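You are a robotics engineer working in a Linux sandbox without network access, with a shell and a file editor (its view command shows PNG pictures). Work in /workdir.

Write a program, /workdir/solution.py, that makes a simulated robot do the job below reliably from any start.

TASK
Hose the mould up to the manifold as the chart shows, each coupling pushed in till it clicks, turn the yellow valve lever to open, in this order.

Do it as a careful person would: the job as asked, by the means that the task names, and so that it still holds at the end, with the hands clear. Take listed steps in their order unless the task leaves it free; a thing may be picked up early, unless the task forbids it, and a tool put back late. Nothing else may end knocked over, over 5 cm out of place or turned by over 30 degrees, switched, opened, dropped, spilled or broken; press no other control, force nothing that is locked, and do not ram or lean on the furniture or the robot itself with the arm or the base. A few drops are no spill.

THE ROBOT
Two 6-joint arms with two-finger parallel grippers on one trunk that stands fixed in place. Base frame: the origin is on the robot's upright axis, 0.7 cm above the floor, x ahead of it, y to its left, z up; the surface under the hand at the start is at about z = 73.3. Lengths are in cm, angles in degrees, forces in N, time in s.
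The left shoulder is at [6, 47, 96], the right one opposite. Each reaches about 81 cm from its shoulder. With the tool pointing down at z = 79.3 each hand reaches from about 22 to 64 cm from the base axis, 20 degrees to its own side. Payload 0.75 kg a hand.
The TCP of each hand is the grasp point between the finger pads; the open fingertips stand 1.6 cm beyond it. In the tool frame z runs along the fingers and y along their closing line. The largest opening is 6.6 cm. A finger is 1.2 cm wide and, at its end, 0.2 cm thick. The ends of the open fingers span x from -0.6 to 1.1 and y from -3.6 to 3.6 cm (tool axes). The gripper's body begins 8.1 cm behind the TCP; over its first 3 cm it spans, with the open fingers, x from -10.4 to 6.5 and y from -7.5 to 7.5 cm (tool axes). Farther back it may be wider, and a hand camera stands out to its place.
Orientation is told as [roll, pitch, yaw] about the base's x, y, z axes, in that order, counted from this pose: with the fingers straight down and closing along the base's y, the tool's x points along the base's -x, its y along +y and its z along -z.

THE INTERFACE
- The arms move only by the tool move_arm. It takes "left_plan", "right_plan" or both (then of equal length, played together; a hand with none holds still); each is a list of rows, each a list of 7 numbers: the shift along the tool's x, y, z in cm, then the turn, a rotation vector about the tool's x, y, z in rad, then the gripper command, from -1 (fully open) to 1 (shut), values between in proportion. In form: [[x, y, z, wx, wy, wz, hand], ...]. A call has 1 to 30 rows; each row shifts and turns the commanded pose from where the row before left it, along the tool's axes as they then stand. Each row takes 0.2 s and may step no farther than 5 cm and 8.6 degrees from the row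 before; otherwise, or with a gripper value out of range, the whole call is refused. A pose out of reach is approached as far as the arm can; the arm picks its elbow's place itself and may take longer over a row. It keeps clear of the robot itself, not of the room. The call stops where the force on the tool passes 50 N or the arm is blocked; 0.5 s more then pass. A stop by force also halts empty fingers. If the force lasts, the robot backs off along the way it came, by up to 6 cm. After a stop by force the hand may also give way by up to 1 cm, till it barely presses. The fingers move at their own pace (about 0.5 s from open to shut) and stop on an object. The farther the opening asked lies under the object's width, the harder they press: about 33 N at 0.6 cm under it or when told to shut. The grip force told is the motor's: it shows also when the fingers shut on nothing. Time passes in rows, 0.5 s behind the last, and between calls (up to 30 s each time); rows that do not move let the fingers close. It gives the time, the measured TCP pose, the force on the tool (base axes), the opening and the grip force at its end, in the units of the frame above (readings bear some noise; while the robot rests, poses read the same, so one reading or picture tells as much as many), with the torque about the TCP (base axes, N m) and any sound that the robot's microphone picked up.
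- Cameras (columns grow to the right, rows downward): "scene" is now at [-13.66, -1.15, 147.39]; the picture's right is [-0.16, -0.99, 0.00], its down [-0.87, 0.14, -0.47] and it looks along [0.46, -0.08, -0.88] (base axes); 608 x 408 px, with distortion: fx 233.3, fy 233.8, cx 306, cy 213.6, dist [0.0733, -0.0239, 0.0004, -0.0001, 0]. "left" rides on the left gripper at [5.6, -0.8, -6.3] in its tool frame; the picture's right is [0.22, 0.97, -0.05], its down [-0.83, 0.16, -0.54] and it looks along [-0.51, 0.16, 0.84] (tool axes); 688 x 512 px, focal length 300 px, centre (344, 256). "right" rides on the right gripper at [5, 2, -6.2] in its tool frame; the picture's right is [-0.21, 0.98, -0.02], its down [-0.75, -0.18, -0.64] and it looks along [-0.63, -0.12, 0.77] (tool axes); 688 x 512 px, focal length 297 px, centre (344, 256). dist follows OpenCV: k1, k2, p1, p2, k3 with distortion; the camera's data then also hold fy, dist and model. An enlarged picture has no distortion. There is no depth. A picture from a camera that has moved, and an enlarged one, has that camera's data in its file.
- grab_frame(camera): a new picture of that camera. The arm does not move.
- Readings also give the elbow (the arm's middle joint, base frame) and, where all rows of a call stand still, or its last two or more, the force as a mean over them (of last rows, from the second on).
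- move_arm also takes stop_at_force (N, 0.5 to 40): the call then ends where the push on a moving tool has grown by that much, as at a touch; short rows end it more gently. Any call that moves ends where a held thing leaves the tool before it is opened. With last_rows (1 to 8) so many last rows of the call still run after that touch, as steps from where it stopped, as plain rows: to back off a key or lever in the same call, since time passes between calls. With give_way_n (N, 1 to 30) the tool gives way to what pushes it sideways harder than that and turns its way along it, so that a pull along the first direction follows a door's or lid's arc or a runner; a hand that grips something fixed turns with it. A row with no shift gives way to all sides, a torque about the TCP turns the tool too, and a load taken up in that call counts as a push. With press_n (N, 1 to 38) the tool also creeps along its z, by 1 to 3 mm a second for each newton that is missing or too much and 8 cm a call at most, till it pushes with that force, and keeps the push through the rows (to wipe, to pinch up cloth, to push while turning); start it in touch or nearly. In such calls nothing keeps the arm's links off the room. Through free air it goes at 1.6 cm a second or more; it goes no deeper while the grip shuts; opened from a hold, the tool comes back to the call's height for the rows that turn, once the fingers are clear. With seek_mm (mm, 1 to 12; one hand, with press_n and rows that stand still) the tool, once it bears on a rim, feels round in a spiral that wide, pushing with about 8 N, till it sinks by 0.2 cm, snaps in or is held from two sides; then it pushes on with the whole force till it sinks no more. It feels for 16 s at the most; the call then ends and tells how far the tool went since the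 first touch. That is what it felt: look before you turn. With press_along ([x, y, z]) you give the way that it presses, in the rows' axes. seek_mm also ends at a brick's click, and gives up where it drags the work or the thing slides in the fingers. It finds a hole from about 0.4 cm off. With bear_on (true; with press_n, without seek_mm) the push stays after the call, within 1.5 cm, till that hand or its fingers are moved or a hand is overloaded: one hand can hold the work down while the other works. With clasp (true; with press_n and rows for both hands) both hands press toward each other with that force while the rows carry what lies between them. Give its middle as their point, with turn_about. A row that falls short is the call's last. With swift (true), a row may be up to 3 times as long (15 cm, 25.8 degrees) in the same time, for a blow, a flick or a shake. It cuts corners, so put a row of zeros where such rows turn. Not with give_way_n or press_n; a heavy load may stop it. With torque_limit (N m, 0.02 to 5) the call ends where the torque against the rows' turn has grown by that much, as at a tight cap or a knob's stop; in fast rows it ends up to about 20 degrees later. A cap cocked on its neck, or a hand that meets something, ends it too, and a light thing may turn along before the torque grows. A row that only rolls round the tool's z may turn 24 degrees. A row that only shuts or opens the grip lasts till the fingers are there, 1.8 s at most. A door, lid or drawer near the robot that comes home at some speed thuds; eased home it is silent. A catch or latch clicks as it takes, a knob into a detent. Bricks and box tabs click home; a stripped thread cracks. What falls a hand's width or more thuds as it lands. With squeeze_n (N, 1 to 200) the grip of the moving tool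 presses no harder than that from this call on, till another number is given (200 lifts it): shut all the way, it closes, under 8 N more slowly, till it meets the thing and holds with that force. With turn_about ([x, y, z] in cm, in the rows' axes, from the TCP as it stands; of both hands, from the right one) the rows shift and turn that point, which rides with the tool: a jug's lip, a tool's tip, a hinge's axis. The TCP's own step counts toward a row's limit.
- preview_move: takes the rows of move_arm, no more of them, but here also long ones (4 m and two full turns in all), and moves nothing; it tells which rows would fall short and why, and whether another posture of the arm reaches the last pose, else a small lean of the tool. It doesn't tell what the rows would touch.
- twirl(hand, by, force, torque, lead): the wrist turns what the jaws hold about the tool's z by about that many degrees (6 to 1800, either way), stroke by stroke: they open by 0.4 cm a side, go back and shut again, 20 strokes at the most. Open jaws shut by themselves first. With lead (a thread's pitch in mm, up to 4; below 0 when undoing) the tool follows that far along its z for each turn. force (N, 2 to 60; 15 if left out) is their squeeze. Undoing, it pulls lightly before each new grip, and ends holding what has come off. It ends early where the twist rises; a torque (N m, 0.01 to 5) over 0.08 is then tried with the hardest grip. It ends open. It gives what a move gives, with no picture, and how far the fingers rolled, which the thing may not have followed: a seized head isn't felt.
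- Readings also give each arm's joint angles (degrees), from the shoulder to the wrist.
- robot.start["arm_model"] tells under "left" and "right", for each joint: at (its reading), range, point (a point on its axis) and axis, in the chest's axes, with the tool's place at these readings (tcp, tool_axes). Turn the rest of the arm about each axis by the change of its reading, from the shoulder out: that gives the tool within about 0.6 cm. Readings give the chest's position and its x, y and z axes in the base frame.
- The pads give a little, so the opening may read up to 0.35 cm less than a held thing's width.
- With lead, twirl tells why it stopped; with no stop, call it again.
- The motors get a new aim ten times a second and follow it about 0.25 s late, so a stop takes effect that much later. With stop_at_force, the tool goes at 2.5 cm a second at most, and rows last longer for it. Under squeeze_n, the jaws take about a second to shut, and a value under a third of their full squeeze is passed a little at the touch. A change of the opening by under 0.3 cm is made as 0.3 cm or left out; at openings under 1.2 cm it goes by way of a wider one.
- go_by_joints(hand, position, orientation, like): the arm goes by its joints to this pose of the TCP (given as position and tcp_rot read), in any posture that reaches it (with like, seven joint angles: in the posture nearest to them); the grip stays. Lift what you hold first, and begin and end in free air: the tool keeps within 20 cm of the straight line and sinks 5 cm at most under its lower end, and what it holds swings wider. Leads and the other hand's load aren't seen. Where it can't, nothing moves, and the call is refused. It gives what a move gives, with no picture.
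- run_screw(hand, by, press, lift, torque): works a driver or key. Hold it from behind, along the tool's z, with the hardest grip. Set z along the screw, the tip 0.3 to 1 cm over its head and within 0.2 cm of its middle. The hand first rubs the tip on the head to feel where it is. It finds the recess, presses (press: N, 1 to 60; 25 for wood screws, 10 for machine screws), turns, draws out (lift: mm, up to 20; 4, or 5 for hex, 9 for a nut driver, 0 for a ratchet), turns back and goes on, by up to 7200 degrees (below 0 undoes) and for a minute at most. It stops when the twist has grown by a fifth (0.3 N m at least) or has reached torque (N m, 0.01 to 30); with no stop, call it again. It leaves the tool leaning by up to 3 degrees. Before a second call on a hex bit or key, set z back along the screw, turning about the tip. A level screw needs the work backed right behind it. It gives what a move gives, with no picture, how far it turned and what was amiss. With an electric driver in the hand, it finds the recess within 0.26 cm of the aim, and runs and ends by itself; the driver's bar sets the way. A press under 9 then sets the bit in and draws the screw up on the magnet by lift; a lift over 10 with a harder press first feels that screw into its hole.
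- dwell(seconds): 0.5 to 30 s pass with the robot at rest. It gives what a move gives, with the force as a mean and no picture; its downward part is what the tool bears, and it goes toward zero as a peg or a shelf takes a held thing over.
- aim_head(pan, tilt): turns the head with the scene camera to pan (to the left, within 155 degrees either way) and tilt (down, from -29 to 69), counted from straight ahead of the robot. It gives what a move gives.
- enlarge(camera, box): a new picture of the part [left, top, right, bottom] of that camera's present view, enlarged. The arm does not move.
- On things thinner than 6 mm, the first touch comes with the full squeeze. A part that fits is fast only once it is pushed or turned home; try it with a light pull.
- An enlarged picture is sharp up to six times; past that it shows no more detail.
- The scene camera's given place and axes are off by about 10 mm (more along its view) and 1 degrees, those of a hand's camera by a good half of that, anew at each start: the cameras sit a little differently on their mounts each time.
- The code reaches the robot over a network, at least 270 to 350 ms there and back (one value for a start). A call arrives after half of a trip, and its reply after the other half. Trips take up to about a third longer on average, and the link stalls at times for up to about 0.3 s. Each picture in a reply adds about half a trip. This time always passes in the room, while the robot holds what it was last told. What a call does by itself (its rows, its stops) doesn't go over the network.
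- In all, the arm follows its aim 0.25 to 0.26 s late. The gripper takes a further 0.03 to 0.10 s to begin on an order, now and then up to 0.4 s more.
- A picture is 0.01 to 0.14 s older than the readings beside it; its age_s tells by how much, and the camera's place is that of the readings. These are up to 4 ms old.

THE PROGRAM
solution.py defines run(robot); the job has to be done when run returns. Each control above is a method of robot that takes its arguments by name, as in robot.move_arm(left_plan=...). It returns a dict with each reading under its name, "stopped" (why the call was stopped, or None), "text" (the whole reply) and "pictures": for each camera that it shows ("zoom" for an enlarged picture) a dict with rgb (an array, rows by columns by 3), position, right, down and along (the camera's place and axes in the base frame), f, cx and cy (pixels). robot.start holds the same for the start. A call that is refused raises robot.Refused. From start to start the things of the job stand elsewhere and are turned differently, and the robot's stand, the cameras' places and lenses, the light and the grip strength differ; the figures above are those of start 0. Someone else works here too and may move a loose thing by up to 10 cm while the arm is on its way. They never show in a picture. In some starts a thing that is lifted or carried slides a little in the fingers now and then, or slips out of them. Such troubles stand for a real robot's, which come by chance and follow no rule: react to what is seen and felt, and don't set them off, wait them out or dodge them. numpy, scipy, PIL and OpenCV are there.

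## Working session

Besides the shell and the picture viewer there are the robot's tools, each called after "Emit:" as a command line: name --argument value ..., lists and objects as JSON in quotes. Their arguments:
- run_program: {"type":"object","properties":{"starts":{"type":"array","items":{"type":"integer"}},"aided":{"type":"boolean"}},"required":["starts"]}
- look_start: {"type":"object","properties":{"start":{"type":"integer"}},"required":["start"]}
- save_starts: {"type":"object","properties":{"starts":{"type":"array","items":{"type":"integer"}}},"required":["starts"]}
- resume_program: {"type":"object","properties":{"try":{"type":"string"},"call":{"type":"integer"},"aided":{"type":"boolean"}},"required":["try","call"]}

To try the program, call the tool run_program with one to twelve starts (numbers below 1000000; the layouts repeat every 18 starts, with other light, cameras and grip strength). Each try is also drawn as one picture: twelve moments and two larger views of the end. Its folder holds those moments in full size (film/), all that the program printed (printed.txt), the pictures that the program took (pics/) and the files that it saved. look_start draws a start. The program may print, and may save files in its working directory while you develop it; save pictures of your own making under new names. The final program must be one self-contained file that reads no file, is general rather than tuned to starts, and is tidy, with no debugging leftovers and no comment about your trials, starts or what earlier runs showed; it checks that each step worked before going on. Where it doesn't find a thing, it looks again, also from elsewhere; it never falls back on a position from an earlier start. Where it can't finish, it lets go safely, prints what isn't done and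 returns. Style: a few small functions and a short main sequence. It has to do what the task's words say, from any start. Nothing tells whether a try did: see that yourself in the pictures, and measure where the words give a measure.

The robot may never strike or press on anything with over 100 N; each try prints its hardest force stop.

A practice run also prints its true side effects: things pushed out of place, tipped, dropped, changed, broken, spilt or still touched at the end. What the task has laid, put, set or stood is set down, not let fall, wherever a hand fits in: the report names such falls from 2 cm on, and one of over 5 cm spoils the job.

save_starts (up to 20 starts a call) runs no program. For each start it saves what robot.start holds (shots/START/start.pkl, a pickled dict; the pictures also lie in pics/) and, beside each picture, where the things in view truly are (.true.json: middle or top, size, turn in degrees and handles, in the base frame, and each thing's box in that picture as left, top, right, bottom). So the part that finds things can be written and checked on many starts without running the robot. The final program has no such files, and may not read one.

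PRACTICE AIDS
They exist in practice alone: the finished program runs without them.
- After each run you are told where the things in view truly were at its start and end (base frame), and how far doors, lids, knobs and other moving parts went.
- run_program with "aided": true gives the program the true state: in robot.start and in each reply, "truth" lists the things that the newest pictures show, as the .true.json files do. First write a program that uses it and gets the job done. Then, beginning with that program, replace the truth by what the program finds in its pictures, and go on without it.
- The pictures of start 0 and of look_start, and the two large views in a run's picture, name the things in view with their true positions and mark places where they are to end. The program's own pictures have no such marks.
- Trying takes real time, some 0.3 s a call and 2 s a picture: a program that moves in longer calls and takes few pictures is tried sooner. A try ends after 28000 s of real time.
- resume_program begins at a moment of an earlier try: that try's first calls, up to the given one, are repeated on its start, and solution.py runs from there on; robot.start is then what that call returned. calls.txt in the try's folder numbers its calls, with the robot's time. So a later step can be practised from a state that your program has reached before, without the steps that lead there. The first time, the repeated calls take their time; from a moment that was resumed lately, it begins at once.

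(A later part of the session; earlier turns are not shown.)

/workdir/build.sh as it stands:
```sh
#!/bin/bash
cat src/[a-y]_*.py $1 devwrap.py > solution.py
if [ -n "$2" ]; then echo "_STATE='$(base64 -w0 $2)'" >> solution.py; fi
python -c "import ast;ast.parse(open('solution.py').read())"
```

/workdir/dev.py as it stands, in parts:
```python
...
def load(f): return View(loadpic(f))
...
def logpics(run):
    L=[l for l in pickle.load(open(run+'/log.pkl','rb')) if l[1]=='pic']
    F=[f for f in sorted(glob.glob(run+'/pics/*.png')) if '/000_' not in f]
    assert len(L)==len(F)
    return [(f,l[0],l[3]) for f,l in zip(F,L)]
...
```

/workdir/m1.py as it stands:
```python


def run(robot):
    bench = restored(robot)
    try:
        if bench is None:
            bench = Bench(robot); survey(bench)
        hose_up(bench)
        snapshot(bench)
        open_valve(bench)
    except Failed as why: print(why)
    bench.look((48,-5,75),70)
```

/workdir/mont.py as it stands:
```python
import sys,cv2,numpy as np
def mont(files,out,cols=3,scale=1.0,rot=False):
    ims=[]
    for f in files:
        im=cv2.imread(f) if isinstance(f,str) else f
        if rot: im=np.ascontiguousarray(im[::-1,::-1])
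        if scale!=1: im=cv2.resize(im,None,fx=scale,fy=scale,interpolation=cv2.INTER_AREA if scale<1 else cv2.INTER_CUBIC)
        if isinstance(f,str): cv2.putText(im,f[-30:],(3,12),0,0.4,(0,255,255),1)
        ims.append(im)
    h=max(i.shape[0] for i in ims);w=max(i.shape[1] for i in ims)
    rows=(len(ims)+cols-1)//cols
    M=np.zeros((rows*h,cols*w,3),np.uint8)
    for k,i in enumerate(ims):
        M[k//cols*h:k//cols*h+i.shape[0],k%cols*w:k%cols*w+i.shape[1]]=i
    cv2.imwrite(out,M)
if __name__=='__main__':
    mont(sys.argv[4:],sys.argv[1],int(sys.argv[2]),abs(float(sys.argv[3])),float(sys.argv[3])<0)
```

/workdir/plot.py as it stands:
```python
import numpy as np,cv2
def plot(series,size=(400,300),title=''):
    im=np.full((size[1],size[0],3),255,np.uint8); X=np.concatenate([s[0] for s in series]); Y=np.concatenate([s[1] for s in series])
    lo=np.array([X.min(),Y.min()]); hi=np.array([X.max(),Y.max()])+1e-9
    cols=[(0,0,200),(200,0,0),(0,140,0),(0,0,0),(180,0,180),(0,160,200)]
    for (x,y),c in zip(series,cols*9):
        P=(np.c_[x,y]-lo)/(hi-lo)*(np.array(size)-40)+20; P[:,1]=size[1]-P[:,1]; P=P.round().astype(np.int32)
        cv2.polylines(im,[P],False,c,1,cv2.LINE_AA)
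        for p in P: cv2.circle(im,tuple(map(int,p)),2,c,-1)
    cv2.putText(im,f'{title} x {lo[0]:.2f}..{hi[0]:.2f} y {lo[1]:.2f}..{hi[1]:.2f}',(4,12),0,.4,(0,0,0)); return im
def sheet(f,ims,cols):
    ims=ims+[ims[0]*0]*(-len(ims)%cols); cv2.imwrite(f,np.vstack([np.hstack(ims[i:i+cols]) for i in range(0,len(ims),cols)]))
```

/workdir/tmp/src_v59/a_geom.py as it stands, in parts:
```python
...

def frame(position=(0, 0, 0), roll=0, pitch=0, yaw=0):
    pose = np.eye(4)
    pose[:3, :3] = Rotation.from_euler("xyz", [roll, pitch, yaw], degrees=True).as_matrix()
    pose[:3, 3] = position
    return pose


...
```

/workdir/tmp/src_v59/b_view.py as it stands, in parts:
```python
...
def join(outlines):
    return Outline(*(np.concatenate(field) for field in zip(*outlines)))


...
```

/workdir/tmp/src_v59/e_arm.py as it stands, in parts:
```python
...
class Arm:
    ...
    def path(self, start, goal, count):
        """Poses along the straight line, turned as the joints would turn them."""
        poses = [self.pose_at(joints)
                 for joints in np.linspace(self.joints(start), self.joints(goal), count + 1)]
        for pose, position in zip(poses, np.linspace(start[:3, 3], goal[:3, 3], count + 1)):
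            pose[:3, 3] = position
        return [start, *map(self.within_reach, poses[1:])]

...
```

```bash
cd /workdir && rm -f tmp/m.png; cat pv.py; ls runs/061_start121 runs/061_start121/film; ls runs/061_start121/pics | tail -12; head -c 600 runs/061_start131/calls.txt; grep -n -i "stop" runs/061_start131/calls.txt runs/061_start120/calls.txt runs/061_start124/calls.txt | cut -c1-260
```

```text
# pv.py run cols scale n n n ... : pictures by call number (hand views turned upright)
from dev import *
from plot import sheet
run=runpath(sys.argv[1]); V=views(run); s=float(sys.argv[3]); ims=[]
for n in map(int,sys.argv[4:]):
    n=max(k for k in V if k<=n); im=cv2.imread(V[n][1])
    if V[n][0]!='scene': im=im[::-1,::-1]
    im=cv2.resize((255*(im/255)**.8).astype(np.uint8),(int(688*s),int(688*s*im.shape[0]/im.shape[1])),interpolation=cv2.INTER_AREA if s<1 else cv2.INTER_CUBIC)
    cv2.putText(im,f'{n} {V[n][0]}',(3,14),0,.5,(0,255,255),1); ims.append(im)
h=max(i.shape[0] for i in ims); sheet('tmp/m.png',[np.pad(i,((0,h-i.shape[0]),(0,0),(0,0))) for i in ims],int(sys.argv[2]))
runs/061_start121:
calls.txt
film
film.png
pics
printed.txt
solution.py

runs/061_start121/film:
00_0s.png
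01_35s.png
02_64s.png
03_105s.png
04_154s.png
05_217s.png
06_274s.png
07_384s.png
08_539s.png
09_716s.png
10_800s.png
11_934s.png
481_zoom.json
481_zoom.png
484_zoom.json
484_zoom.png
499_zoom.json
499_zoom.png
500_zoom.json
500_zoom.png
501_zoom.json
501_zoom.png
551_zoom.json
551_zoom.png
1 2.8 s move_arm
2 3.1 s grab_frame
3 5.3 s go_by_joints
4 7.3 s move_arm
5 7.6 s grab_frame
6 9.9 s go_by_joints
7 11.4 s aim_head
8 11.7 s grab_frame
9 12.2 s enlarge
10 13.1 s enlarge
11 14.6 s enlarge
12 19.1 s move_arm
13 19.4 s enlarge
14 22.7 s move_arm
15 23.1 s enlarge
16 26.3 s move_arm
17 26.6 s enlarge
18 29.9 s move_arm
19 30.2 s enlarge
20 33.6 s move_arm
21 34.0 s enlarge
22 36.4 s move_arm
23 36.7 s enlarge
24 39.1 s move_arm
25 39.5 s enlarge
26 41.3 s move_arm
27 43.9 s go_by_joints
28 49.8 s move_arm
29 50.1 s enlarge
30 53.1 s move_arm
31 53.4 s enlarge
32 56.7 s move_arm
3
```

View /workdir/runs/061_start121/film.png

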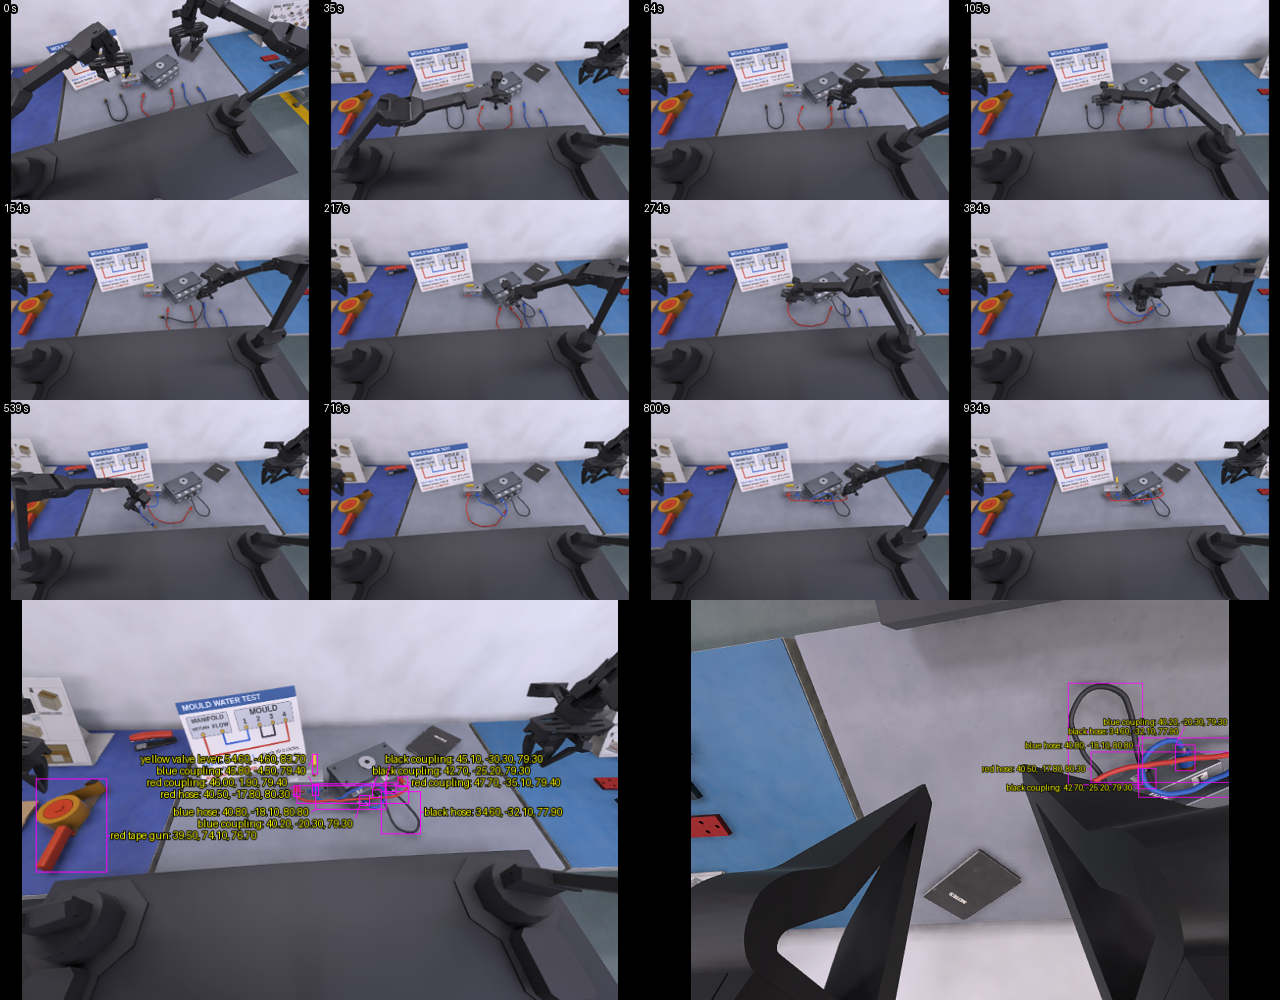

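```bash
cd /workdir && rm -f tmp/m.png; cat > t53.py <<'E'
# t53.py folder cols scale n... : the program's own pictures by file number
import sys,glob,cv2,json,numpy as np
from plot import sheet
run=glob.glob(f'/workdir/runs/{int(sys.argv[1].split(".")[0]):03d}_start{sys.argv[1].split(".")[1]}')[0]
F={int(f.split('/')[-1][:3]):f for f in glob.glob(run+'/pics/*.png')}
if len(sys.argv)==2:
    print(' '.join(f"{n}{'H' if json.load(open(F[n][:-3]+'json'))['position'][2]>130 else 'h'}" for n in sorted(F))); sys.exit()
s=float(sys.argv[3]); ims=[]
for n in map(int,sys.argv[4:]):
    n=max(k for k in F if k<=n); im=cv2.imread(F[n])
    if json.load(open(F[n][:-3]+'json'))['position'][2]<130: im=im[::-1,::-1]
    im=cv2.resize((255*(im/255)**.8).astype(np.uint8),(int(688*s),int(688*s*im.shape[0]/im.shape[1])),interpolation=cv2.INTER_AREA)
    cv2.putText(im,str(n),(3,14),0,.5,(0,255,255),1); ims.append(im)
h=max(i.shape[0] for i in ims); sheet('tmp/m.png',[np.pad(i,((0,h-i.shape[0]),(0,0),(0,0))) for i in ims],int(sys.argv[2]))
E
cat runs/061_start121/pics/500_zoom.json | head -c 400; echo; python t53.py 61.131 | cut -c1-500; python t53.py 61.121 2 0.8 499 500
```

```text
{"position": [-12.29, -0.59, 148.75], "right": [-0.0704, -0.9975, 0.0], "down": [-0.7869, 0.0555, -0.6146], "along": [0.6131, -0.0432, -0.7888], "f": 1599.2, "cx": -79.6, "cy": 242.1, "age_s": 0.036}
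0h 2h 6h 10H 11H 12H 13H 16h 18h 21h 23h 26h 28h 31h 36h 38h 41h 43h 46h 48h 51h 53h 57H 58H 59H 60H 61H 63H 66h 68h 71h 83H 84H 85H 87H 88H 89H 92h 94h 96h 110H 111H 112H 113H 114H 115H 128H 129H 130H 132H 133H 134H 136h 139h 141h 156H 157H 158H 159H 162h 164h 167h 172h 176h 179h 195H 196H 197H 198H 200h 202h 205h 210h 213h 217h 232H 233H 234H 235H 237h 240h 242h 247h 251h 254h 269H 270H 271H 272H 274h 277h 279h 284h 287h 291h 308H 309H 310H 311H 323H 324H 325H 326H 328h 330h 332h 338h 341h 344
```

View /workdir/tmp/m.png

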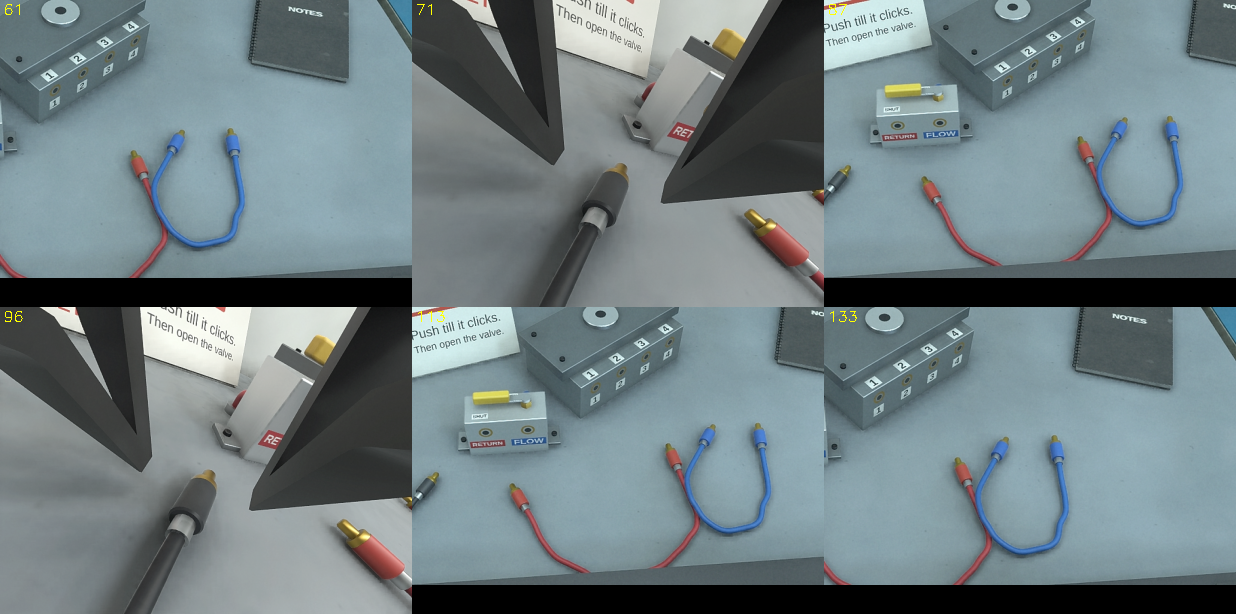

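```bash
cd /workdir && rm -f tmp/m.png; python t53.py 61.131 3 0.6 61 71 87 96 113 133; sed -n 47,100p runs/061_start131/calls.txt | awk '{printf "%s:%s:%s ", $1,$2,substr($4,1,4)}'
```

```text
47:82.0:enla 48:82.7:enla 49:83.5:enla 50:85.1:enla 51:86.2:enla 52:92.8:move 53:93.2:grab 54:96.9:move 55:97.2:grab 56:99.4:move 57:99.7:grab 58:101.2:move 59:103.3:move 60:104.9:move 61:106.6:move 62:107.7:move 63:108.9:move 64:111.4:move 65:113.9:move 66:115.9:go_b 67:116.2:enla 68:116.8:enla 69:117.5:enla 70:118.3:enla 71:119.9:enla 72:120.9:enla 73:127.4:move 74:127.7:grab 75:131.6:move 76:131.9:grab 77:134.1:move 78:134.4:grab 79:135.8:move 80:137.9:move 81:139.6:move 82:141.2:move 83:142.9:move 84:144.6:move 85:145.9:move 86:148.1:move 87:150.5:move 88:152.6:go_b 89:152.9:enla 90:153.5:enla 91:154.2:enla 92:154.9:enla 93:156.5:enla 94:157.5:enla 95:163.0:move 96:165.8:move 97:168.2:move 98:169.5:move 99:171.2:move 100:174.2:move 
```

View /workdir/tmp/m.png

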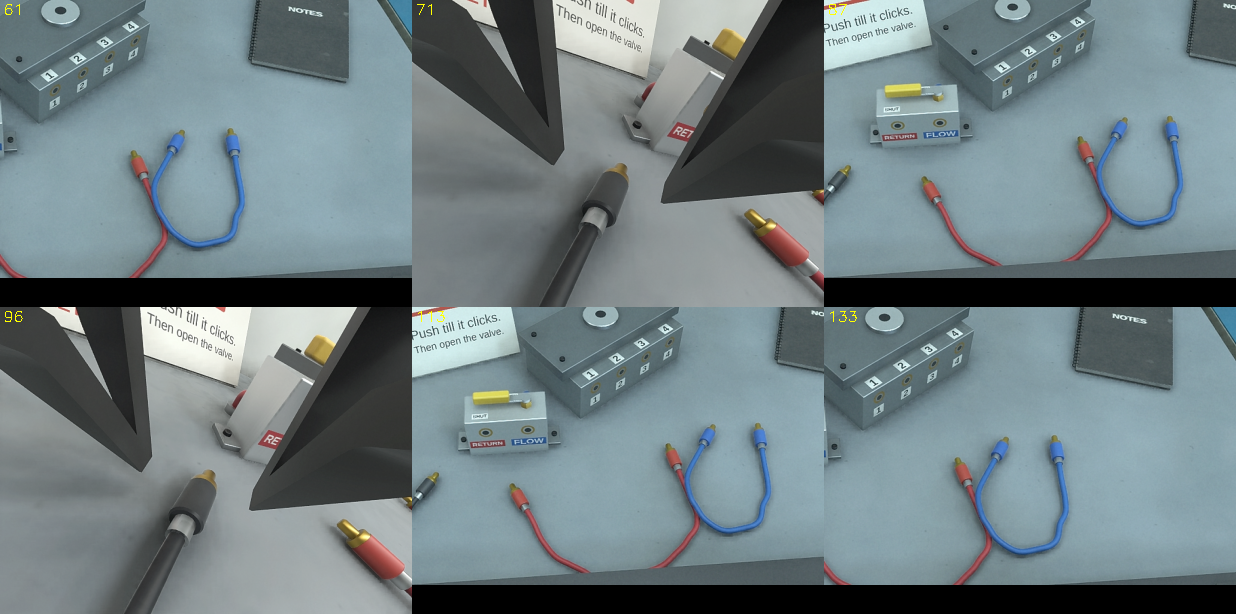

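```bash
cd /workdir && ./build.sh m1.py
```

```text
(no output)
```

Emit:
run_program --starts '[131,120,124,122]' --aided true

```text
start 131: the program ran to its end; ended at 662 s after 370 calls; force stops 0; side effects: none; picture: runs/062_start131/film.png
truly, at the start (base frame, cm): black hose middle [31.5, 29.2, 74.6]; black coupling middle [43.7, 31.3, 74.9], turned -110.0 degrees; black coupling middle [37.5, 18.0, 74.9], turned -123.0 degrees; red hose middle [26.5, -10.9, 74.5]; red coupling middle [34.5, 4.2, 74.9], turned -65.0 degrees; red coupling middle [40.1, -19.9, 74.9], turned -81.0 degrees; blue hose middle [33.3, -27.1, 75.0]; blue coupling middle [43.8, -26.3, 75.0], turned -125.0 degrees; blue coupling middle [43.1, -34.5, 74.9], turned -98.0 degrees; yellow valve lever middle [46.5, 6.8, 84.0], turned to 0.0 degrees (shut 0.0, open 90.0); steel mould middle [62.3, -11.4, 79.3], turned -55.0 degrees
truly, at the end (base frame, cm): black hose middle [46.9, -22.5, 77.6]; black coupling middle [53.5, -14.1, 79.6], turned -56.0 degrees; black coupling middle [56.7, -18.8, 79.6], turned -55.0 degrees; red hose middle [45.2, -9.6, 80.0]; red coupling middle [42.1, 8.6, 79.6], turned -87.0 degrees; red coupling middle [59.9, -23.3, 79.6], turned -56.0 degrees; blue hose middle [37.2, -7.9, 77.3]; blue coupling middle [50.2, -9.6, 79.6], turned 125.0 degrees; blue coupling middle [42.2, 2.3, 79.6], turned -88.0 degrees; yellow valve lever middle [51.0, 2.4, 84.0], turned to 90.0 degrees (shut 0.0, open 90.0); red tape gun middle [33.8, 80.7, 76.9], turned 5.0 degrees
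truly, parts that move: yellow valve lever turns from 0 (shut) to 90 (open) degrees: 0 at the start, 0 to 90 on the way, 90 at the end

start 120: the program ran to its end; ended at 738 s after 404 calls; force stops 0; side effects: none; picture: runs/062_start120/film.png
truly, at the start (base frame, cm): black hose middle [41.9, 17.7, 75.4]; black coupling middle [50.4, 20.2, 75.8], turned -106.0 degrees; black coupling middle [53.5, 17.6, 75.8], turned -71.0 degrees; red hose middle [27.3, -9.8, 75.4]; red coupling middle [39.1, 3.0, 75.8], turned -82.0 degrees; red coupling middle [37.6, -22.5, 75.8], turned -98.0 degrees; blue hose middle [31.5, -22.8, 75.7]; blue coupling middle [41.5, -15.9, 75.8], turned -89.0 degrees; blue coupling middle [42.7, -26.4, 75.8], turned -73.0 degrees; yellow valve lever middle [54.0, 3.2, 84.8], turned to 0.0 degrees (shut 0.0, open 90.0); steel mould middle [56.9, -23.5, 80.2], turned -115.0 degrees
truly, at the end (base frame, cm): black hose middle [39.5, -15.7, 78.8]; black coupling middle [50.1, -17.3, 80.5], turned -115.0 degrees; black coupling middle [47.7, -22.4, 80.5], turned -114.0 degrees; red hose middle [38.4, -8.8, 79.8]; red coupling middle [50.0, 5.6, 80.5], turned -96.0 degrees; red coupling middle [45.4, -27.5, 80.5], turned -115.0 degrees; blue hose middle [41.4, -5.4, 79.4]; blue coupling middle [52.4, -12.2, 80.4], turned -121.0 degrees; blue coupling middle [49.2, -0.7, 80.5], turned -97.0 degrees; yellow valve lever middle [57.9, -1.8, 84.8], turned to 90.0 degrees (shut 0.0, open 90.0)
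truly, parts that move: yellow valve lever turns from 0 (shut) to 90 (open) degrees: 0 at the start, 0 to 90 on the way, 90 at the end

start 124: the program ran to its end; ended at 781 s after 438 calls; force stops 0; side effects: none; picture: runs/062_start124/film.png
truly, at the start (base frame, cm): black hose middle [27.6, 10.0, 75.0]; black coupling middle [38.2, 16.4, 75.3], turned -78.0 degrees; black coupling middle [37.2, 7.2, 75.3], turned -71.0 degrees; red hose middle [31.1, -14.2, 74.9]; red coupling middle [39.3, -0.7, 75.3], turned -75.0 degrees; red coupling middle [44.9, -21.9, 75.3], turned -75.0 degrees; blue hose middle [31.4, -39.4, 75.0]; blue coupling middle [36.0, -27.6, 75.3], turned -53.0 degrees; blue coupling middle [40.7, -35.4, 75.3], turned -20.0 degrees; yellow valve lever middle [49.9, 4.7, 84.4], turned to 0.0 degrees (shut 0.0, open 90.0); steel mould middle [58.3, -20.1, 79.7], turned -105.0 degrees
truly, at the end (base frame, cm): black hose middle [39.9, -15.2, 78.1]; black coupling middle [50.5, -15.0, 80.0], turned -106.0 degrees; black coupling middle [49.0, -20.5, 80.0], turned -104.0 degrees; red hose middle [36.9, -9.3, 78.4]; red coupling middle [45.4, 6.2, 80.0], turned -85.0 degrees; red coupling middle [47.6, -25.8, 80.0], turned -105.0 degrees; blue hose middle [38.8, -6.2, 77.5]; blue coupling middle [46.0, -0.1, 80.0], turned -85.0 degrees; blue coupling middle [51.9, -9.7, 80.0], turned -103.0 degrees; yellow valve lever middle [54.8, 0.6, 84.4], turned to 90.0 degrees (shut 0.0, open 90.0); red tape gun middle [31.5, 77.3, 77.3], turned 10.0 degrees
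truly, parts that move: yellow valve lever turns from 0 (shut) to 90 (open) degrees: 0 at the start, 0 to 90 on the way, 90 at the end
Port FLOW: the coupling did not click in port FLOW.

start 122: the program ran to its end; ended at 993 s after 543 calls; force stops 1, the hardest at 56 N; side effects: none; picture: runs/062_start122/film.png
truly, at the start (base frame, cm): black hose middle [24.5, 27.0, 74.4]; black coupling middle [37.2, 24.9, 74.7], turned -119.0 degrees; black coupling middle [28.0, 16.5, 74.7], turned -129.0 degrees; red hose middle [29.8, 0.3, 74.3]; red coupling middle [38.8, 15.6, 74.7], turned -61.0 degrees; red coupling middle [41.5, -6.0, 74.7], turned -57.0 degrees; blue hose middle [28.0, -35.1, 74.4]; blue coupling middle [38.6, -34.7, 74.7], turned -131.0 degrees; blue coupling middle [36.7, -44.6, 74.7], turned -109.0 degrees; yellow valve lever middle [49.3, 8.0, 83.8], turned to 0.0 degrees (shut 0.0, open 90.0); steel mould middle [55.0, -17.0, 79.1], turned -103.0 degrees
truly, at the end (base frame, cm): black hose middle [36.7, -12.6, 77.0]; black coupling middle [47.0, -12.3, 79.4], turned -104.0 degrees; black coupling middle [45.7, -17.8, 79.4], turned -103.0 degrees; red hose middle [35.8, -5.7, 78.4]; red coupling middle [45.1, 10.1, 79.4], turned -92.0 degrees; red coupling middle [44.5, -23.2, 79.4], turned -103.0 degrees; blue hose middle [36.1, -1.5, 76.9]; blue coupling middle [44.8, 3.7, 79.4], turned -92.0 degrees; blue coupling middle [48.3, -6.9, 79.4], turned -102.0 degrees; yellow valve lever middle [53.7, 3.4, 83.8], turned to 90.0 degrees (shut 0.0, open 90.0)
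truly, parts that move: yellow valve lever turns from 0 (shut) to 90 (open) degrees: 0 at the start, 0 to 90 on the way, 90 at the end
Port 1: the blue coupling was not gripped.
Port 1: the blue coupling was not gripped.
Port 1: the blue coupling was not gripped.
Port 1: the blue coupling was not gripped.
Port 1: the right arm was stopped.
```

```bash
cd /workdir && python su.py 62 | sed 's/@[0-9]* [1-4RETFLO]* [lr][01].[0-9] t[0-9]* F[1-3][0-9] |/./g'; python ns.py 62.131 47 75 SHIFT,pick,down,calib | cut -c1-260; cat ns.py t51.py
```

```text
062_start120 @47 shift black l t22 dn4 [-0.2 -0.1 0.6] | . @107 shift black l t28 | . . . @235 TUG blue l t28 op0.63 | @249 1 r0.7 t10 dn3 [0. 0.1 0.5] F28 | @288 TUG red r t-2 op0.63 | @302 4 r1.0 t16 runs10/4 F20 | @355 lever [86, 1]
062_start122 @47 shift black l t10 | . @100 shift black l t22 | . . @188 shift red r t22 | . @244 1 r1.0 t16 dn5 [0.2 0.6 0.7] op3.31 FAIL coupling was not gripped | @269 1 r1.0 t16 dn3 [-0.1 1.1 1.2] op3.41 FAIL coupling was not gripped | @290 TUG blue r t4 op1.09 | @304 1 r1.0 t16 dn3 [-0.3 1.3 1. ] op3.49 FAIL coupling was not gripped | @325 1 r1.0 t16 dn3 [-0.3 1.5 1. ] op3.48 FAIL coupling was not gripped | @346 TUG blue r t28 op0.94 | @360 1 r1.0 t16 STOP FAIL he right arm was stopped | . @415 TUG red r t-2 op0.56 | @432 TUG red l t28 op0.61 | . @482 lever [88, 1]
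062_start124 . @81 shift black l t28 | . . @166 FLO r0.8 t10 runs6/2 F24 FAIL d not click in port FLOW | . . @280 TUG red r t22 op0.65 | @294 TUG red r t22 op0.65 | @311 TUG red r t28 op0.62 | @325 TUG red r t-2 op0.57 | . @374 lever [90, 0]
062_start131 @45 shift black l t22 | . @99 shift black r t4 | . . . @223 TUG blue r t10 op0.62 | . @271 TUG red r t22 op0.59 | . @322 lever [88, -1]
51 SHIFT black 3 left [-0.4 0. -0.85 16. 22. 0. ] [ 38.36 18.38 74.54 -0.18 3. -30.81] [ 42. -10.5 75.28 0. 0. -20. ]
53 pick [ 38.3 17.77 74.51 -0.23 0.33 -32.5 ]
55 pick [ 38.21 17.89 74.8 -0.23 0.24 -32.76]
59 down [ 38.12 17.97 74.93 -0.23 0.25 -32.78] [ 0.24 -0.06 0.35 -0. -0.01 0.02] [-12.1, 13.4, 22.4]
73 pick [ 42.04 -10.18 74.64 -0.18 0.33 -40.3 ]
75 pick [ 42.02 -10.15 74.77 -0.18 0.11 -40.28]
# nt.py run [from to] : notes
from dev import *
run=runpath(sys.argv[1])
a,b=(int(sys.argv[2]),int(sys.argv[3])) if len(sys.argv)>3 else (0,1e9)
keys=sys.argv[4].split(',') if len(sys.argv)>4 else None
for n in pickle.load(open(run+'/notes.pkl','rb')):
    if a<=n[0]<=b and (keys is None or n[1] in keys): print(' '.join(' '.join(str(six(x) if getattr(x,'shape',0)==(4,4) else round(x,2) if isinstance(x,float) else x).split()) for x in n)[:220])
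# t51.py run.start:from:to ... : the head view before each step with what was then done
from dev import *
from plot import sheet
ims=[]
for a in sys.argv[1:]:
    k,lo,hi=a.split(':'); run=runpath(k); N=pickle.load(open(run+'/notes.pkl','rb')); V=views(run)
    S=[x[0] for x in N if x[1]=='SNAP']
    for n,m in zip(S,S[1:]+[1e9]):
        if not int(lo)<=n<=int(hi) or not [x for x in N if x[1]=='hose' and n<x[0]<=m]: continue
        v,b,_,r=view_at(run,[x[0] for x in N if x[1]=='hose' and n<x[0]][0],V); G={x[1]:x for x in N if n<x[0]<=m}
        im=cv2.resize(np.clip(v.rgb[...,::-1],0,255).astype(np.uint8),None,fx=1,fy=1); P=lambda p:tuple(int(x) for x in v.project(p[:3,3]))
        t=''
        if 'SHIFT' in G:
            s=G['SHIFT']; t=f'{s[3]} {s[2]} {s[4][0]}'
            cv2.arrowedLine(im,P(s[-2]),P(s[-1]),(0,255,0) if s[3]=='TUG' else (255,0,255),1); cv2.circle(im,P(s[6]),6,(0,255,255),1)
        if 'PLAN' in G: t+=' '+G['PLAN'][3]+' '+''.join(c for c,f in zip('UCF',G['PLAN'][-1]) if f)
        im=cv2.getRectSubPix(im,(330,215),tuple(map(float,v.project(np.array([float(os.environ.get("X",36)),b.blocks['manifold'][1,3]-11,b.top()])))))
        cv2.putText(im,f'{k[4:]}:{n} {t}',(3,14),0,.5,(0,255,255),1); ims.append(im)
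sheet('tmp/m.png',ims,5)
```

```bash
cd /workdir && rm -f tmp/m.png; python t51.py 62.122:180:440 59.248:240:330 && cp tmp/m.png tmp/m1.png; python pv.py 62.122 3 0.55 252 254 256 281 316 372; python ns.py 62.122 244 268 PLAN,pick,down,opening | cut -c1-200
```

```text
248 PLAN blue 1 right 1.0 [-0.4 0. -0.85 0. 16. 0. ] (False, np.False_, np.False_, np.float64(20.022850077183268))
250 pick [ 34.82 -23.89 74.78 0.12 3.54 -56.07]
252 pick [ 34.77 -23.8 74.89 0.13 3.32 -55.87]
256 down [ 34.77 -23.8 74.96 0.12 3.3 -56.17] [ 0.42 0.76 0.74 0.04 0. -0.02] [2.1, 2.1, 18.7]
258 down [ 34.77 -23.8 74.96 0.12 3.3 -56.17] [ 0.4 0.45 0.77 0.02 -0.01 -0.02] [-3.1, -5.3, 28.2]
260 down [ 34.77 -23.8 74.96 0.12 3.3 -56.17] [ 0.34 0.39 0.73 0.02 0. -0.01] [-6.6, -8.4, 35.5]
262 down [ 34.77 -23.8 74.96 0.12 3.3 -56.17] [ 0.25 0.65 0.74 0.02 0. -0.01] [-4.6, -7.8, 38.9]
264 down [ 34.77 -23.8 74.96 0.12 3.3 -56.17] [ 0.17 0.64 0.75 0.02 0. -0.01] [-6.1, -9.1, 44.9]
265 opening 3.31
```

View /workdir/tmp/m1.png

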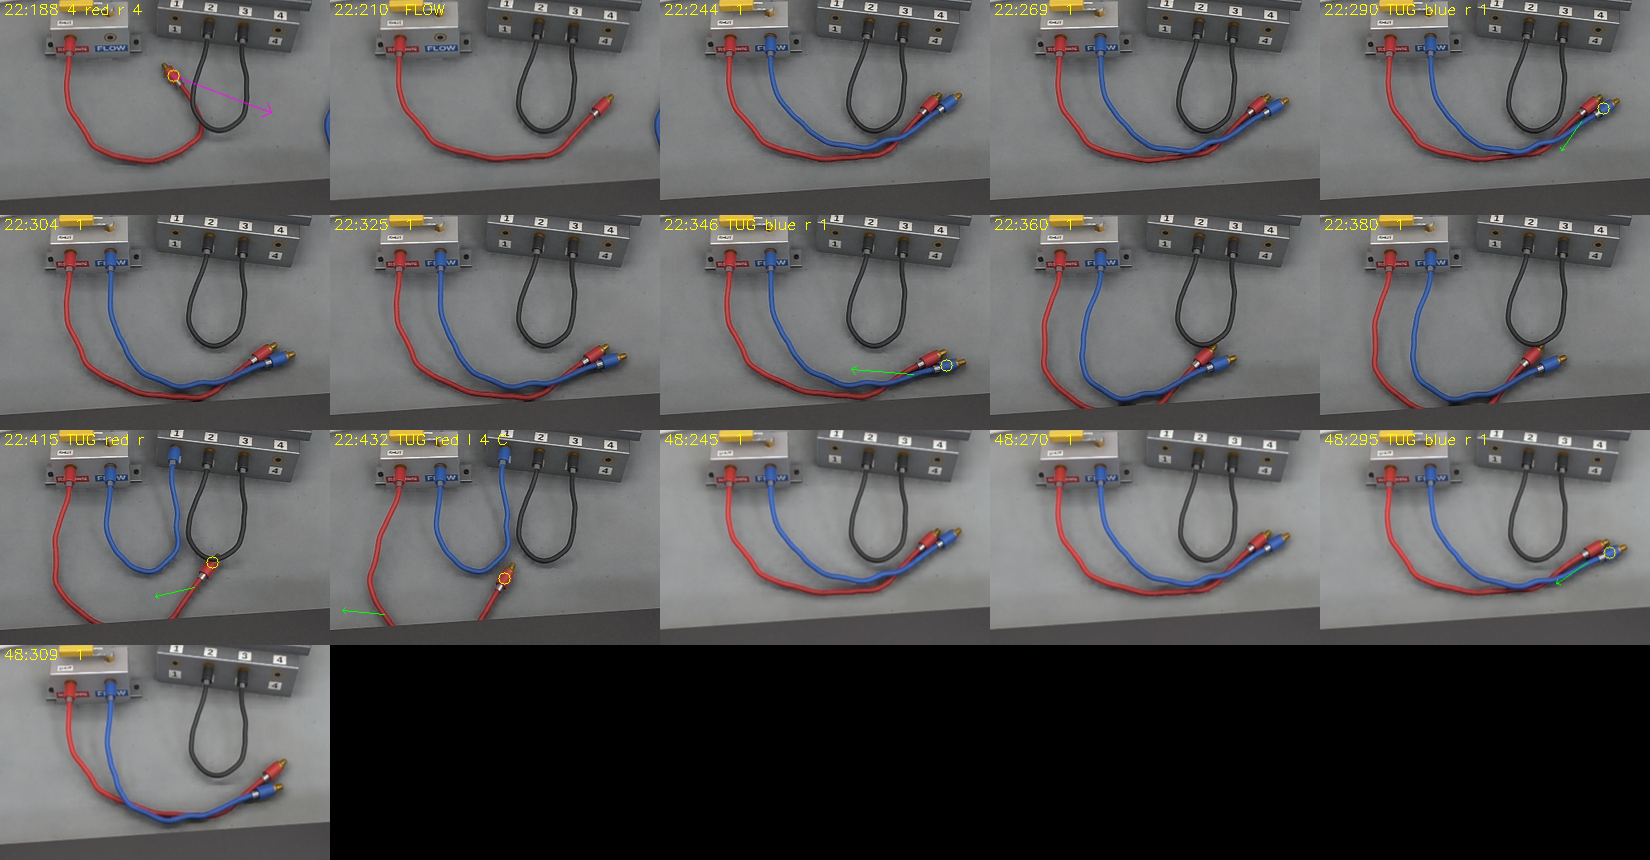

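View /workdir/tmp/m.png

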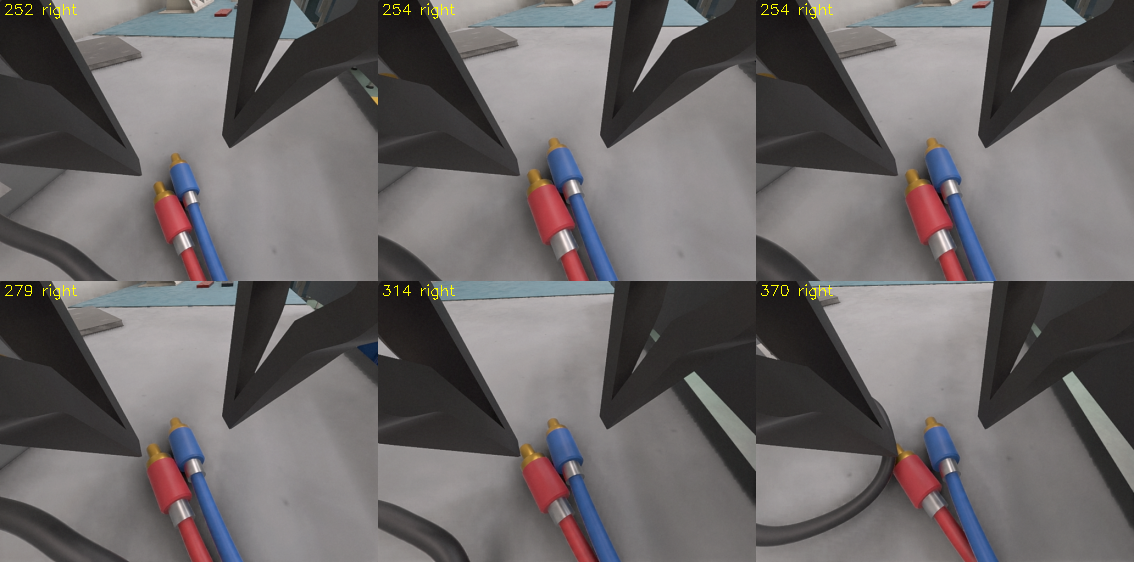

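```bash
cd /workdir && cat dev.py | head -60; cat t52.py; cat > t54.py <<'E'
from dev import *
np.set_printoptions(precision=1)
one=[]
for run in sorted(glob.glob('/workdir/runs/0[56][0-9]_*')):
    if int(run[14:17])<52 or not os.path.exists(run+'/notes.pkl'): continue
    N=pickle.load(open(run+'/notes.pkl','rb')); S=[i for i,n in enumerate(N) if n[1]=='SNAP']
    for a,b in zip(S,S[1:]+[len(N)]):
        D=[n for n in N[a:b] if n[1]=='down']; O=[n[2] for n in N[a:b] if n[1]=='opening']
        if len(D)==1: one.append([*D[0][3][:3],np.linalg.norm(D[0][4])])
        if len(D)>2 or D and not (O and 1.4<O[0]<1.9): print(run[14:17],run[23:],N[a][0],' '.join(f"({d[3][0]:.1f} {d[3][1]:.1f} {d[3][2]:.1f} {np.linalg.norm(d[4]):.0f}N)" for d in D),O)
print(len(one),np.percentile(one,[2,16,50,84,98],axis=0).T.round(2).tolist())
E
python t54.py
```

```text
import glob,json,pickle,sys,os
for f in sorted(glob.glob('/workdir/src/[a-y]_*.py')): exec(compile(open(f).read(),f,'exec'))
from mont import mont
np.set_printoptions(precision=2,suppress=True,linewidth=200)
def loadpic(f):
    d=json.load(open(f[:-4]+'.json')); d['rgb']=cv2.imread(f)[...,::-1]; return d
def load(f): return View(loadpic(f))
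def six(T): return np.r_[T[:3,3],Rotation.from_matrix(T[:3,:3]).as_euler('xyz',degrees=True)]
def draw(v,items,s=1,crop=None):
    im=np.clip(v.rgb[...,::-1],0,255).astype(np.uint8); im=cv2.resize(im,None,fx=s,fy=s,interpolation=cv2.INTER_CUBIC); allp=[]
    for T,o,h in items:
        if callable(o): o=o(place(inv(T),v.pose[:3,3]))
        P=(v.project(place(T,o.points))+.5)*s-.5; allp.append(P)
        if h is None or len(h)!=len(P): h=np.ones(len(P),bool)
        for p,k in zip(P,h):
            if abs(p).max()<1e4: cv2.circle(im,tuple(int(x) for x in np.round(p*8)),8,(0,255,0) if k else (255,0,255),-1,cv2.LINE_AA,3)
    if crop:
        c=np.concatenate(allp).mean(0); im=cv2.getRectSubPix(im,crop,tuple(float(x) for x in np.clip(c.round(),0,np.array(im.shape[1::-1])-1)))
    return im
def logpics(run):
    L=[l for l in pickle.load(open(run+'/log.pkl','rb')) if l[1]=='pic']
    F=[f for f in sorted(glob.glob(run+'/pics/*.png')) if '/000_' not in f]
    assert len(L)==len(F)
    return [(f,l[0],l[3]) for f,l in zip(F,L)]
def read(l,h): return frame(l[h+'_position'],*l[h+'_tcp_rot'])
def note(*a):
    if VERB: print(*[six(x) if getattr(x,'shape',0)==(4,4) else x for x in a])
VERB=False
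def truths(c): return []
def runpath(n): return glob.glob(f'/workdir/runs/{int(str(n).split(".")[0]):03d}_'+('start'+str(n).split('.')[1] if '.' in str(n) else '*'))[0]
def bench_of(run,n=0):
    fs=sorted(glob.glob(run+'/state*.pkl'),key=lambda f:int(f.split('state')[-1][:-4])); f=([x for x in fs if int(x.split('state')[-1][:-4])<=n] or fs[:1])[-1]
    B,A,P,_=pickle.load(open(f,'rb'))
    class R: start=pickle.load(open('/workdir/shots/0/start.pkl','rb'))
    b=Bench(R); vars(b).update(B)
    for a,d in zip(b.arms,A): vars(a).update(d)
    return b
def views(run):
    """{call number: (camera, file, log entry)}"""
    L=[l for l in pickle.load(open(run+'/log.pkl','rb')) if l[1]=='pic']
    F=sorted((f for f in glob.glob(run+'/pics/*.png')),key=lambda f:int(os.path.basename(f).split('_')[0]))[-len(L):]
    return {l[3]['n']:(l[0],f,l[3]) for f,l in zip(F,L)}
def view_at(run,n,V=None):
    cam,f,r=(V or views(run))[n]; b=bench_of(run,n); v=load(f); a=None
    if cam=='scene': v.pose=b.head@b.head_fix
    else: a=b.arms[cam=='right']; a.reply=r; v.pose=a.pose()@a.mount; [v.hide(place(a.pose(),finger(a['opening'],s,(0,5)))) for s in(-1,1) if a['opening']>2 or s*a.mount[1,3]>a['opening']/2]
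    return v,b,a,r
# t52.py run.start:n ... : replay the decision of a step (old in thin magenta, new in green)
from dev import *
import dev,time
from plot import sheet
ims=[]
for a in sys.argv[1:]:
    k,n=a.split(':'); n=int(n); run=runpath(k); N=pickle.load(open(run+'/notes.pkl','rb'))
    m=min([x[0] for x in N if x[1]=='SNAP' and x[0]>n]+[1e9]); G={x[1]:x for x in N if n<x[0]<=m}
    v,b,_,r=view_at(run,G['hose'][0]); b.look=lambda *a:v; E=[x for x in G['ends'][3:] if getattr(x,'shape',0)==(4,4)]
    b.tugged=[x[-1][:3,3] for x in N if x[1]=='SHIFT' and x[3]=='TUG' and x[0]<n]
    dev.loose_ends=lambda *a:E; name=[p for p in plugging_order(b) if p not in b.plugged][0]
    t=time.time(); step,port,end=next_step(b,name,[])
    im=np.clip(v.rgb[...,::-1],0,255).astype(np.uint8).copy(); P=lambda T:tuple(int(x) for x in v.project(T[:3,3])); w=None
    if 'SHIFT' in G: cv2.arrowedLine(im,P(G['SHIFT'][-2]),P(G['SHIFT'][-1]),(255,0,255),1)
    try:
        if step is tug: w,h,g=best_tug(b,b.colour(port),end[:3,3]); cv2.arrowedLine(im,P(h),P(g),(0,255,0),2)
        if step is shift: w,g=free_spot(b,port,end); cv2.arrowedLine(im,P(g@frame((-3,0,0))),P(g@frame((3,0,0))),(0,255,0),2,tipLength=.4)
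    except Failed as e: print(a,e)
    cv2.circle(im,P(end),6,(0,255,255),1)
    im=cv2.getRectSubPix(im,(330,215),tuple(map(float,v.project(np.array([38,b.blocks['manifold'][1,3]-11,b.top()])))))
    cv2.putText(im,f'{a[4:]} {step.__name__} {port} {time.time()-t:.0f}s '+(f'{w.arm.side[0]} {six(w.grip)[3:5].round()}' if w else ''),(3,14),0,.5,(0,255,255),1); ims.append(im)
sheet('tmp/m.png',ims,5)
053 104 244 (0.3 0.4 0.7 21N) (0.3 0.5 0.7 27N) (0.2 0.5 0.6 32N) (0.2 0.5 0.6 36N) (-0.3 -0.6 -0.1 37N) [1.7]
053 104 300 (-0.1 0.2 0.6 16N) (-0.1 0.1 0.6 20N) (-0.0 0.0 0.4 25N) [2.05]
053 77 208 (-0.2 0.1 0.5 22N) (-0.1 0.2 0.5 25N) (-0.1 0.2 0.5 30N) [1.89]
053 79 61 (-0.2 0.3 1.6 5N) (0.0 0.1 0.7 4N) (0.1 -0.1 0.3 13N) [1.65]
053 84 234 (-0.1 0.1 1.4 4N) (-0.0 0.1 1.1 5N) (0.1 0.2 0.4 4N) [1.65]
053 85 277 (-0.1 0.1 0.3 6N) [2.19]
053 85 294 (-0.1 -0.0 0.5 11N) (-0.1 -0.1 0.5 21N) (-0.1 -0.0 0.5 23N) [1.68]
053 89 105 (0.1 -0.2 1.1 5N) (0.1 -0.2 0.9 4N) (0.0 -0.0 0.4 3N) [1.67]
056 183 301 (-0.0 0.2 1.3 6N) (-0.0 0.2 0.7 7N) (0.1 0.1 0.4 4N) [1.66]
056 184 218 (-0.1 0.1 0.3 11N) [1.95]
056 184 235 (0.0 0.0 0.2 10N) [2.07]
056 184 266 (0.0 -0.1 0.2 8N) [1.99]
056 187 185 (-0.1 -0.0 0.5 25N) (-0.1 -0.0 0.5 31N) (0.0 0.0 0.5 35N) [1.75]
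056 192 102 (0.0 -0.3 1.3 5N) (0.0 -0.2 0.7 4N) (0.2 -0.0 0.2 7N) [1.65]
056 192 255 (-0.1 0.2 1.4 7N) (-0.0 0.1 1.0 5N) (-0.1 0.0 0.4 3N) [1.65]
056 197 102 (0.1 -0.3 1.1 4N) (0.2 -0.2 0.9 5N) (-0.0 -0.1 0.4 4N) [1.65]
058 203 213 (0.0 0.1 0.5 18N) (0.1 0.2 0.5 23N) (0.1 0.2 0.5 23N) [1.68]
058 210 225 (-0.2 0.4 1.4 6N) (-0.0 0.2 0.6 9N) (-0.0 0.2 0.4 4N) [1.64]
058 215 101 (0.2 -0.3 1.2 5N) (0.2 -0.2 0.8 4N) (0.1 -0.1 0.4 4N) [1.65]
059 233 99 (0.1 -0.2 0.8 7N) (0.2 -0.1 0.8 4N) (0.1 -0.2 0.5 5N) [1.65]
059 248 245 (0.2 0.6 0.8 19N) (0.2 0.6 0.8 25N) (0.2 0.7 0.7 29N) (0.2 0.5 0.7 36N) (0.2 0.5 0.7 42N) [3.38]
059 248 270 (0.1 0.9 1.2 22N) (0.1 1.2 1.1 28N) (0.1 1.2 0.9 32N) (-0.0 -0.9 -0.2 41N) (0.0 -0.9 -0.2 45N) [3.44]
059 251 101 (0.1 0.0 0.7 6N) (0.1 -0.1 0.6 3N) (0.2 -0.3 0.5 4N) [1.68]
062 120 47 (-0.3 -1.0 0.5 15N) (-0.1 -0.8 0.5 15N) (-0.1 -0.6 0.4 20N) (-0.2 -0.1 0.6 37N) [1.7]
062 120 249 (-0.2 0.2 1.9 4N) (-0.0 0.1 1.0 4N) (0.0 0.1 0.5 4N) [1.66]
062 122 244 (0.4 0.8 0.7 19N) (0.4 0.4 0.8 29N) (0.3 0.4 0.7 37N) (0.3 0.6 0.7 40N) (0.2 0.6 0.7 46N) [3.31]
062 122 269 (-0.3 1.2 1.4 20N) (-0.2 1.1 1.3 30N) (-0.1 1.1 1.2 29N) [3.41]
062 122 304 (-0.3 1.3 1.3 23N) (-0.2 1.1 1.3 33N) (-0.3 1.3 1.0 34N) [3.49]
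062 122 325 (-0.3 1.1 1.4 25N) (-0.3 1.2 1.3 32N) (-0.3 1.5 1.0 36N) [3.48]
062 122 360 (-0.3 0.9 1.4 23N) (-0.1 0.3 1.3 42N) []
519 [[-0.31, -0.12, -0.02, 0.08, 0.2], [-0.36, -0.15, -0.01, 0.1, 0.26], [-0.17, -0.08, 0.01, 0.11, 0.3], [3.73, 4.7, 7.96, 14.09, 21.63]]
```

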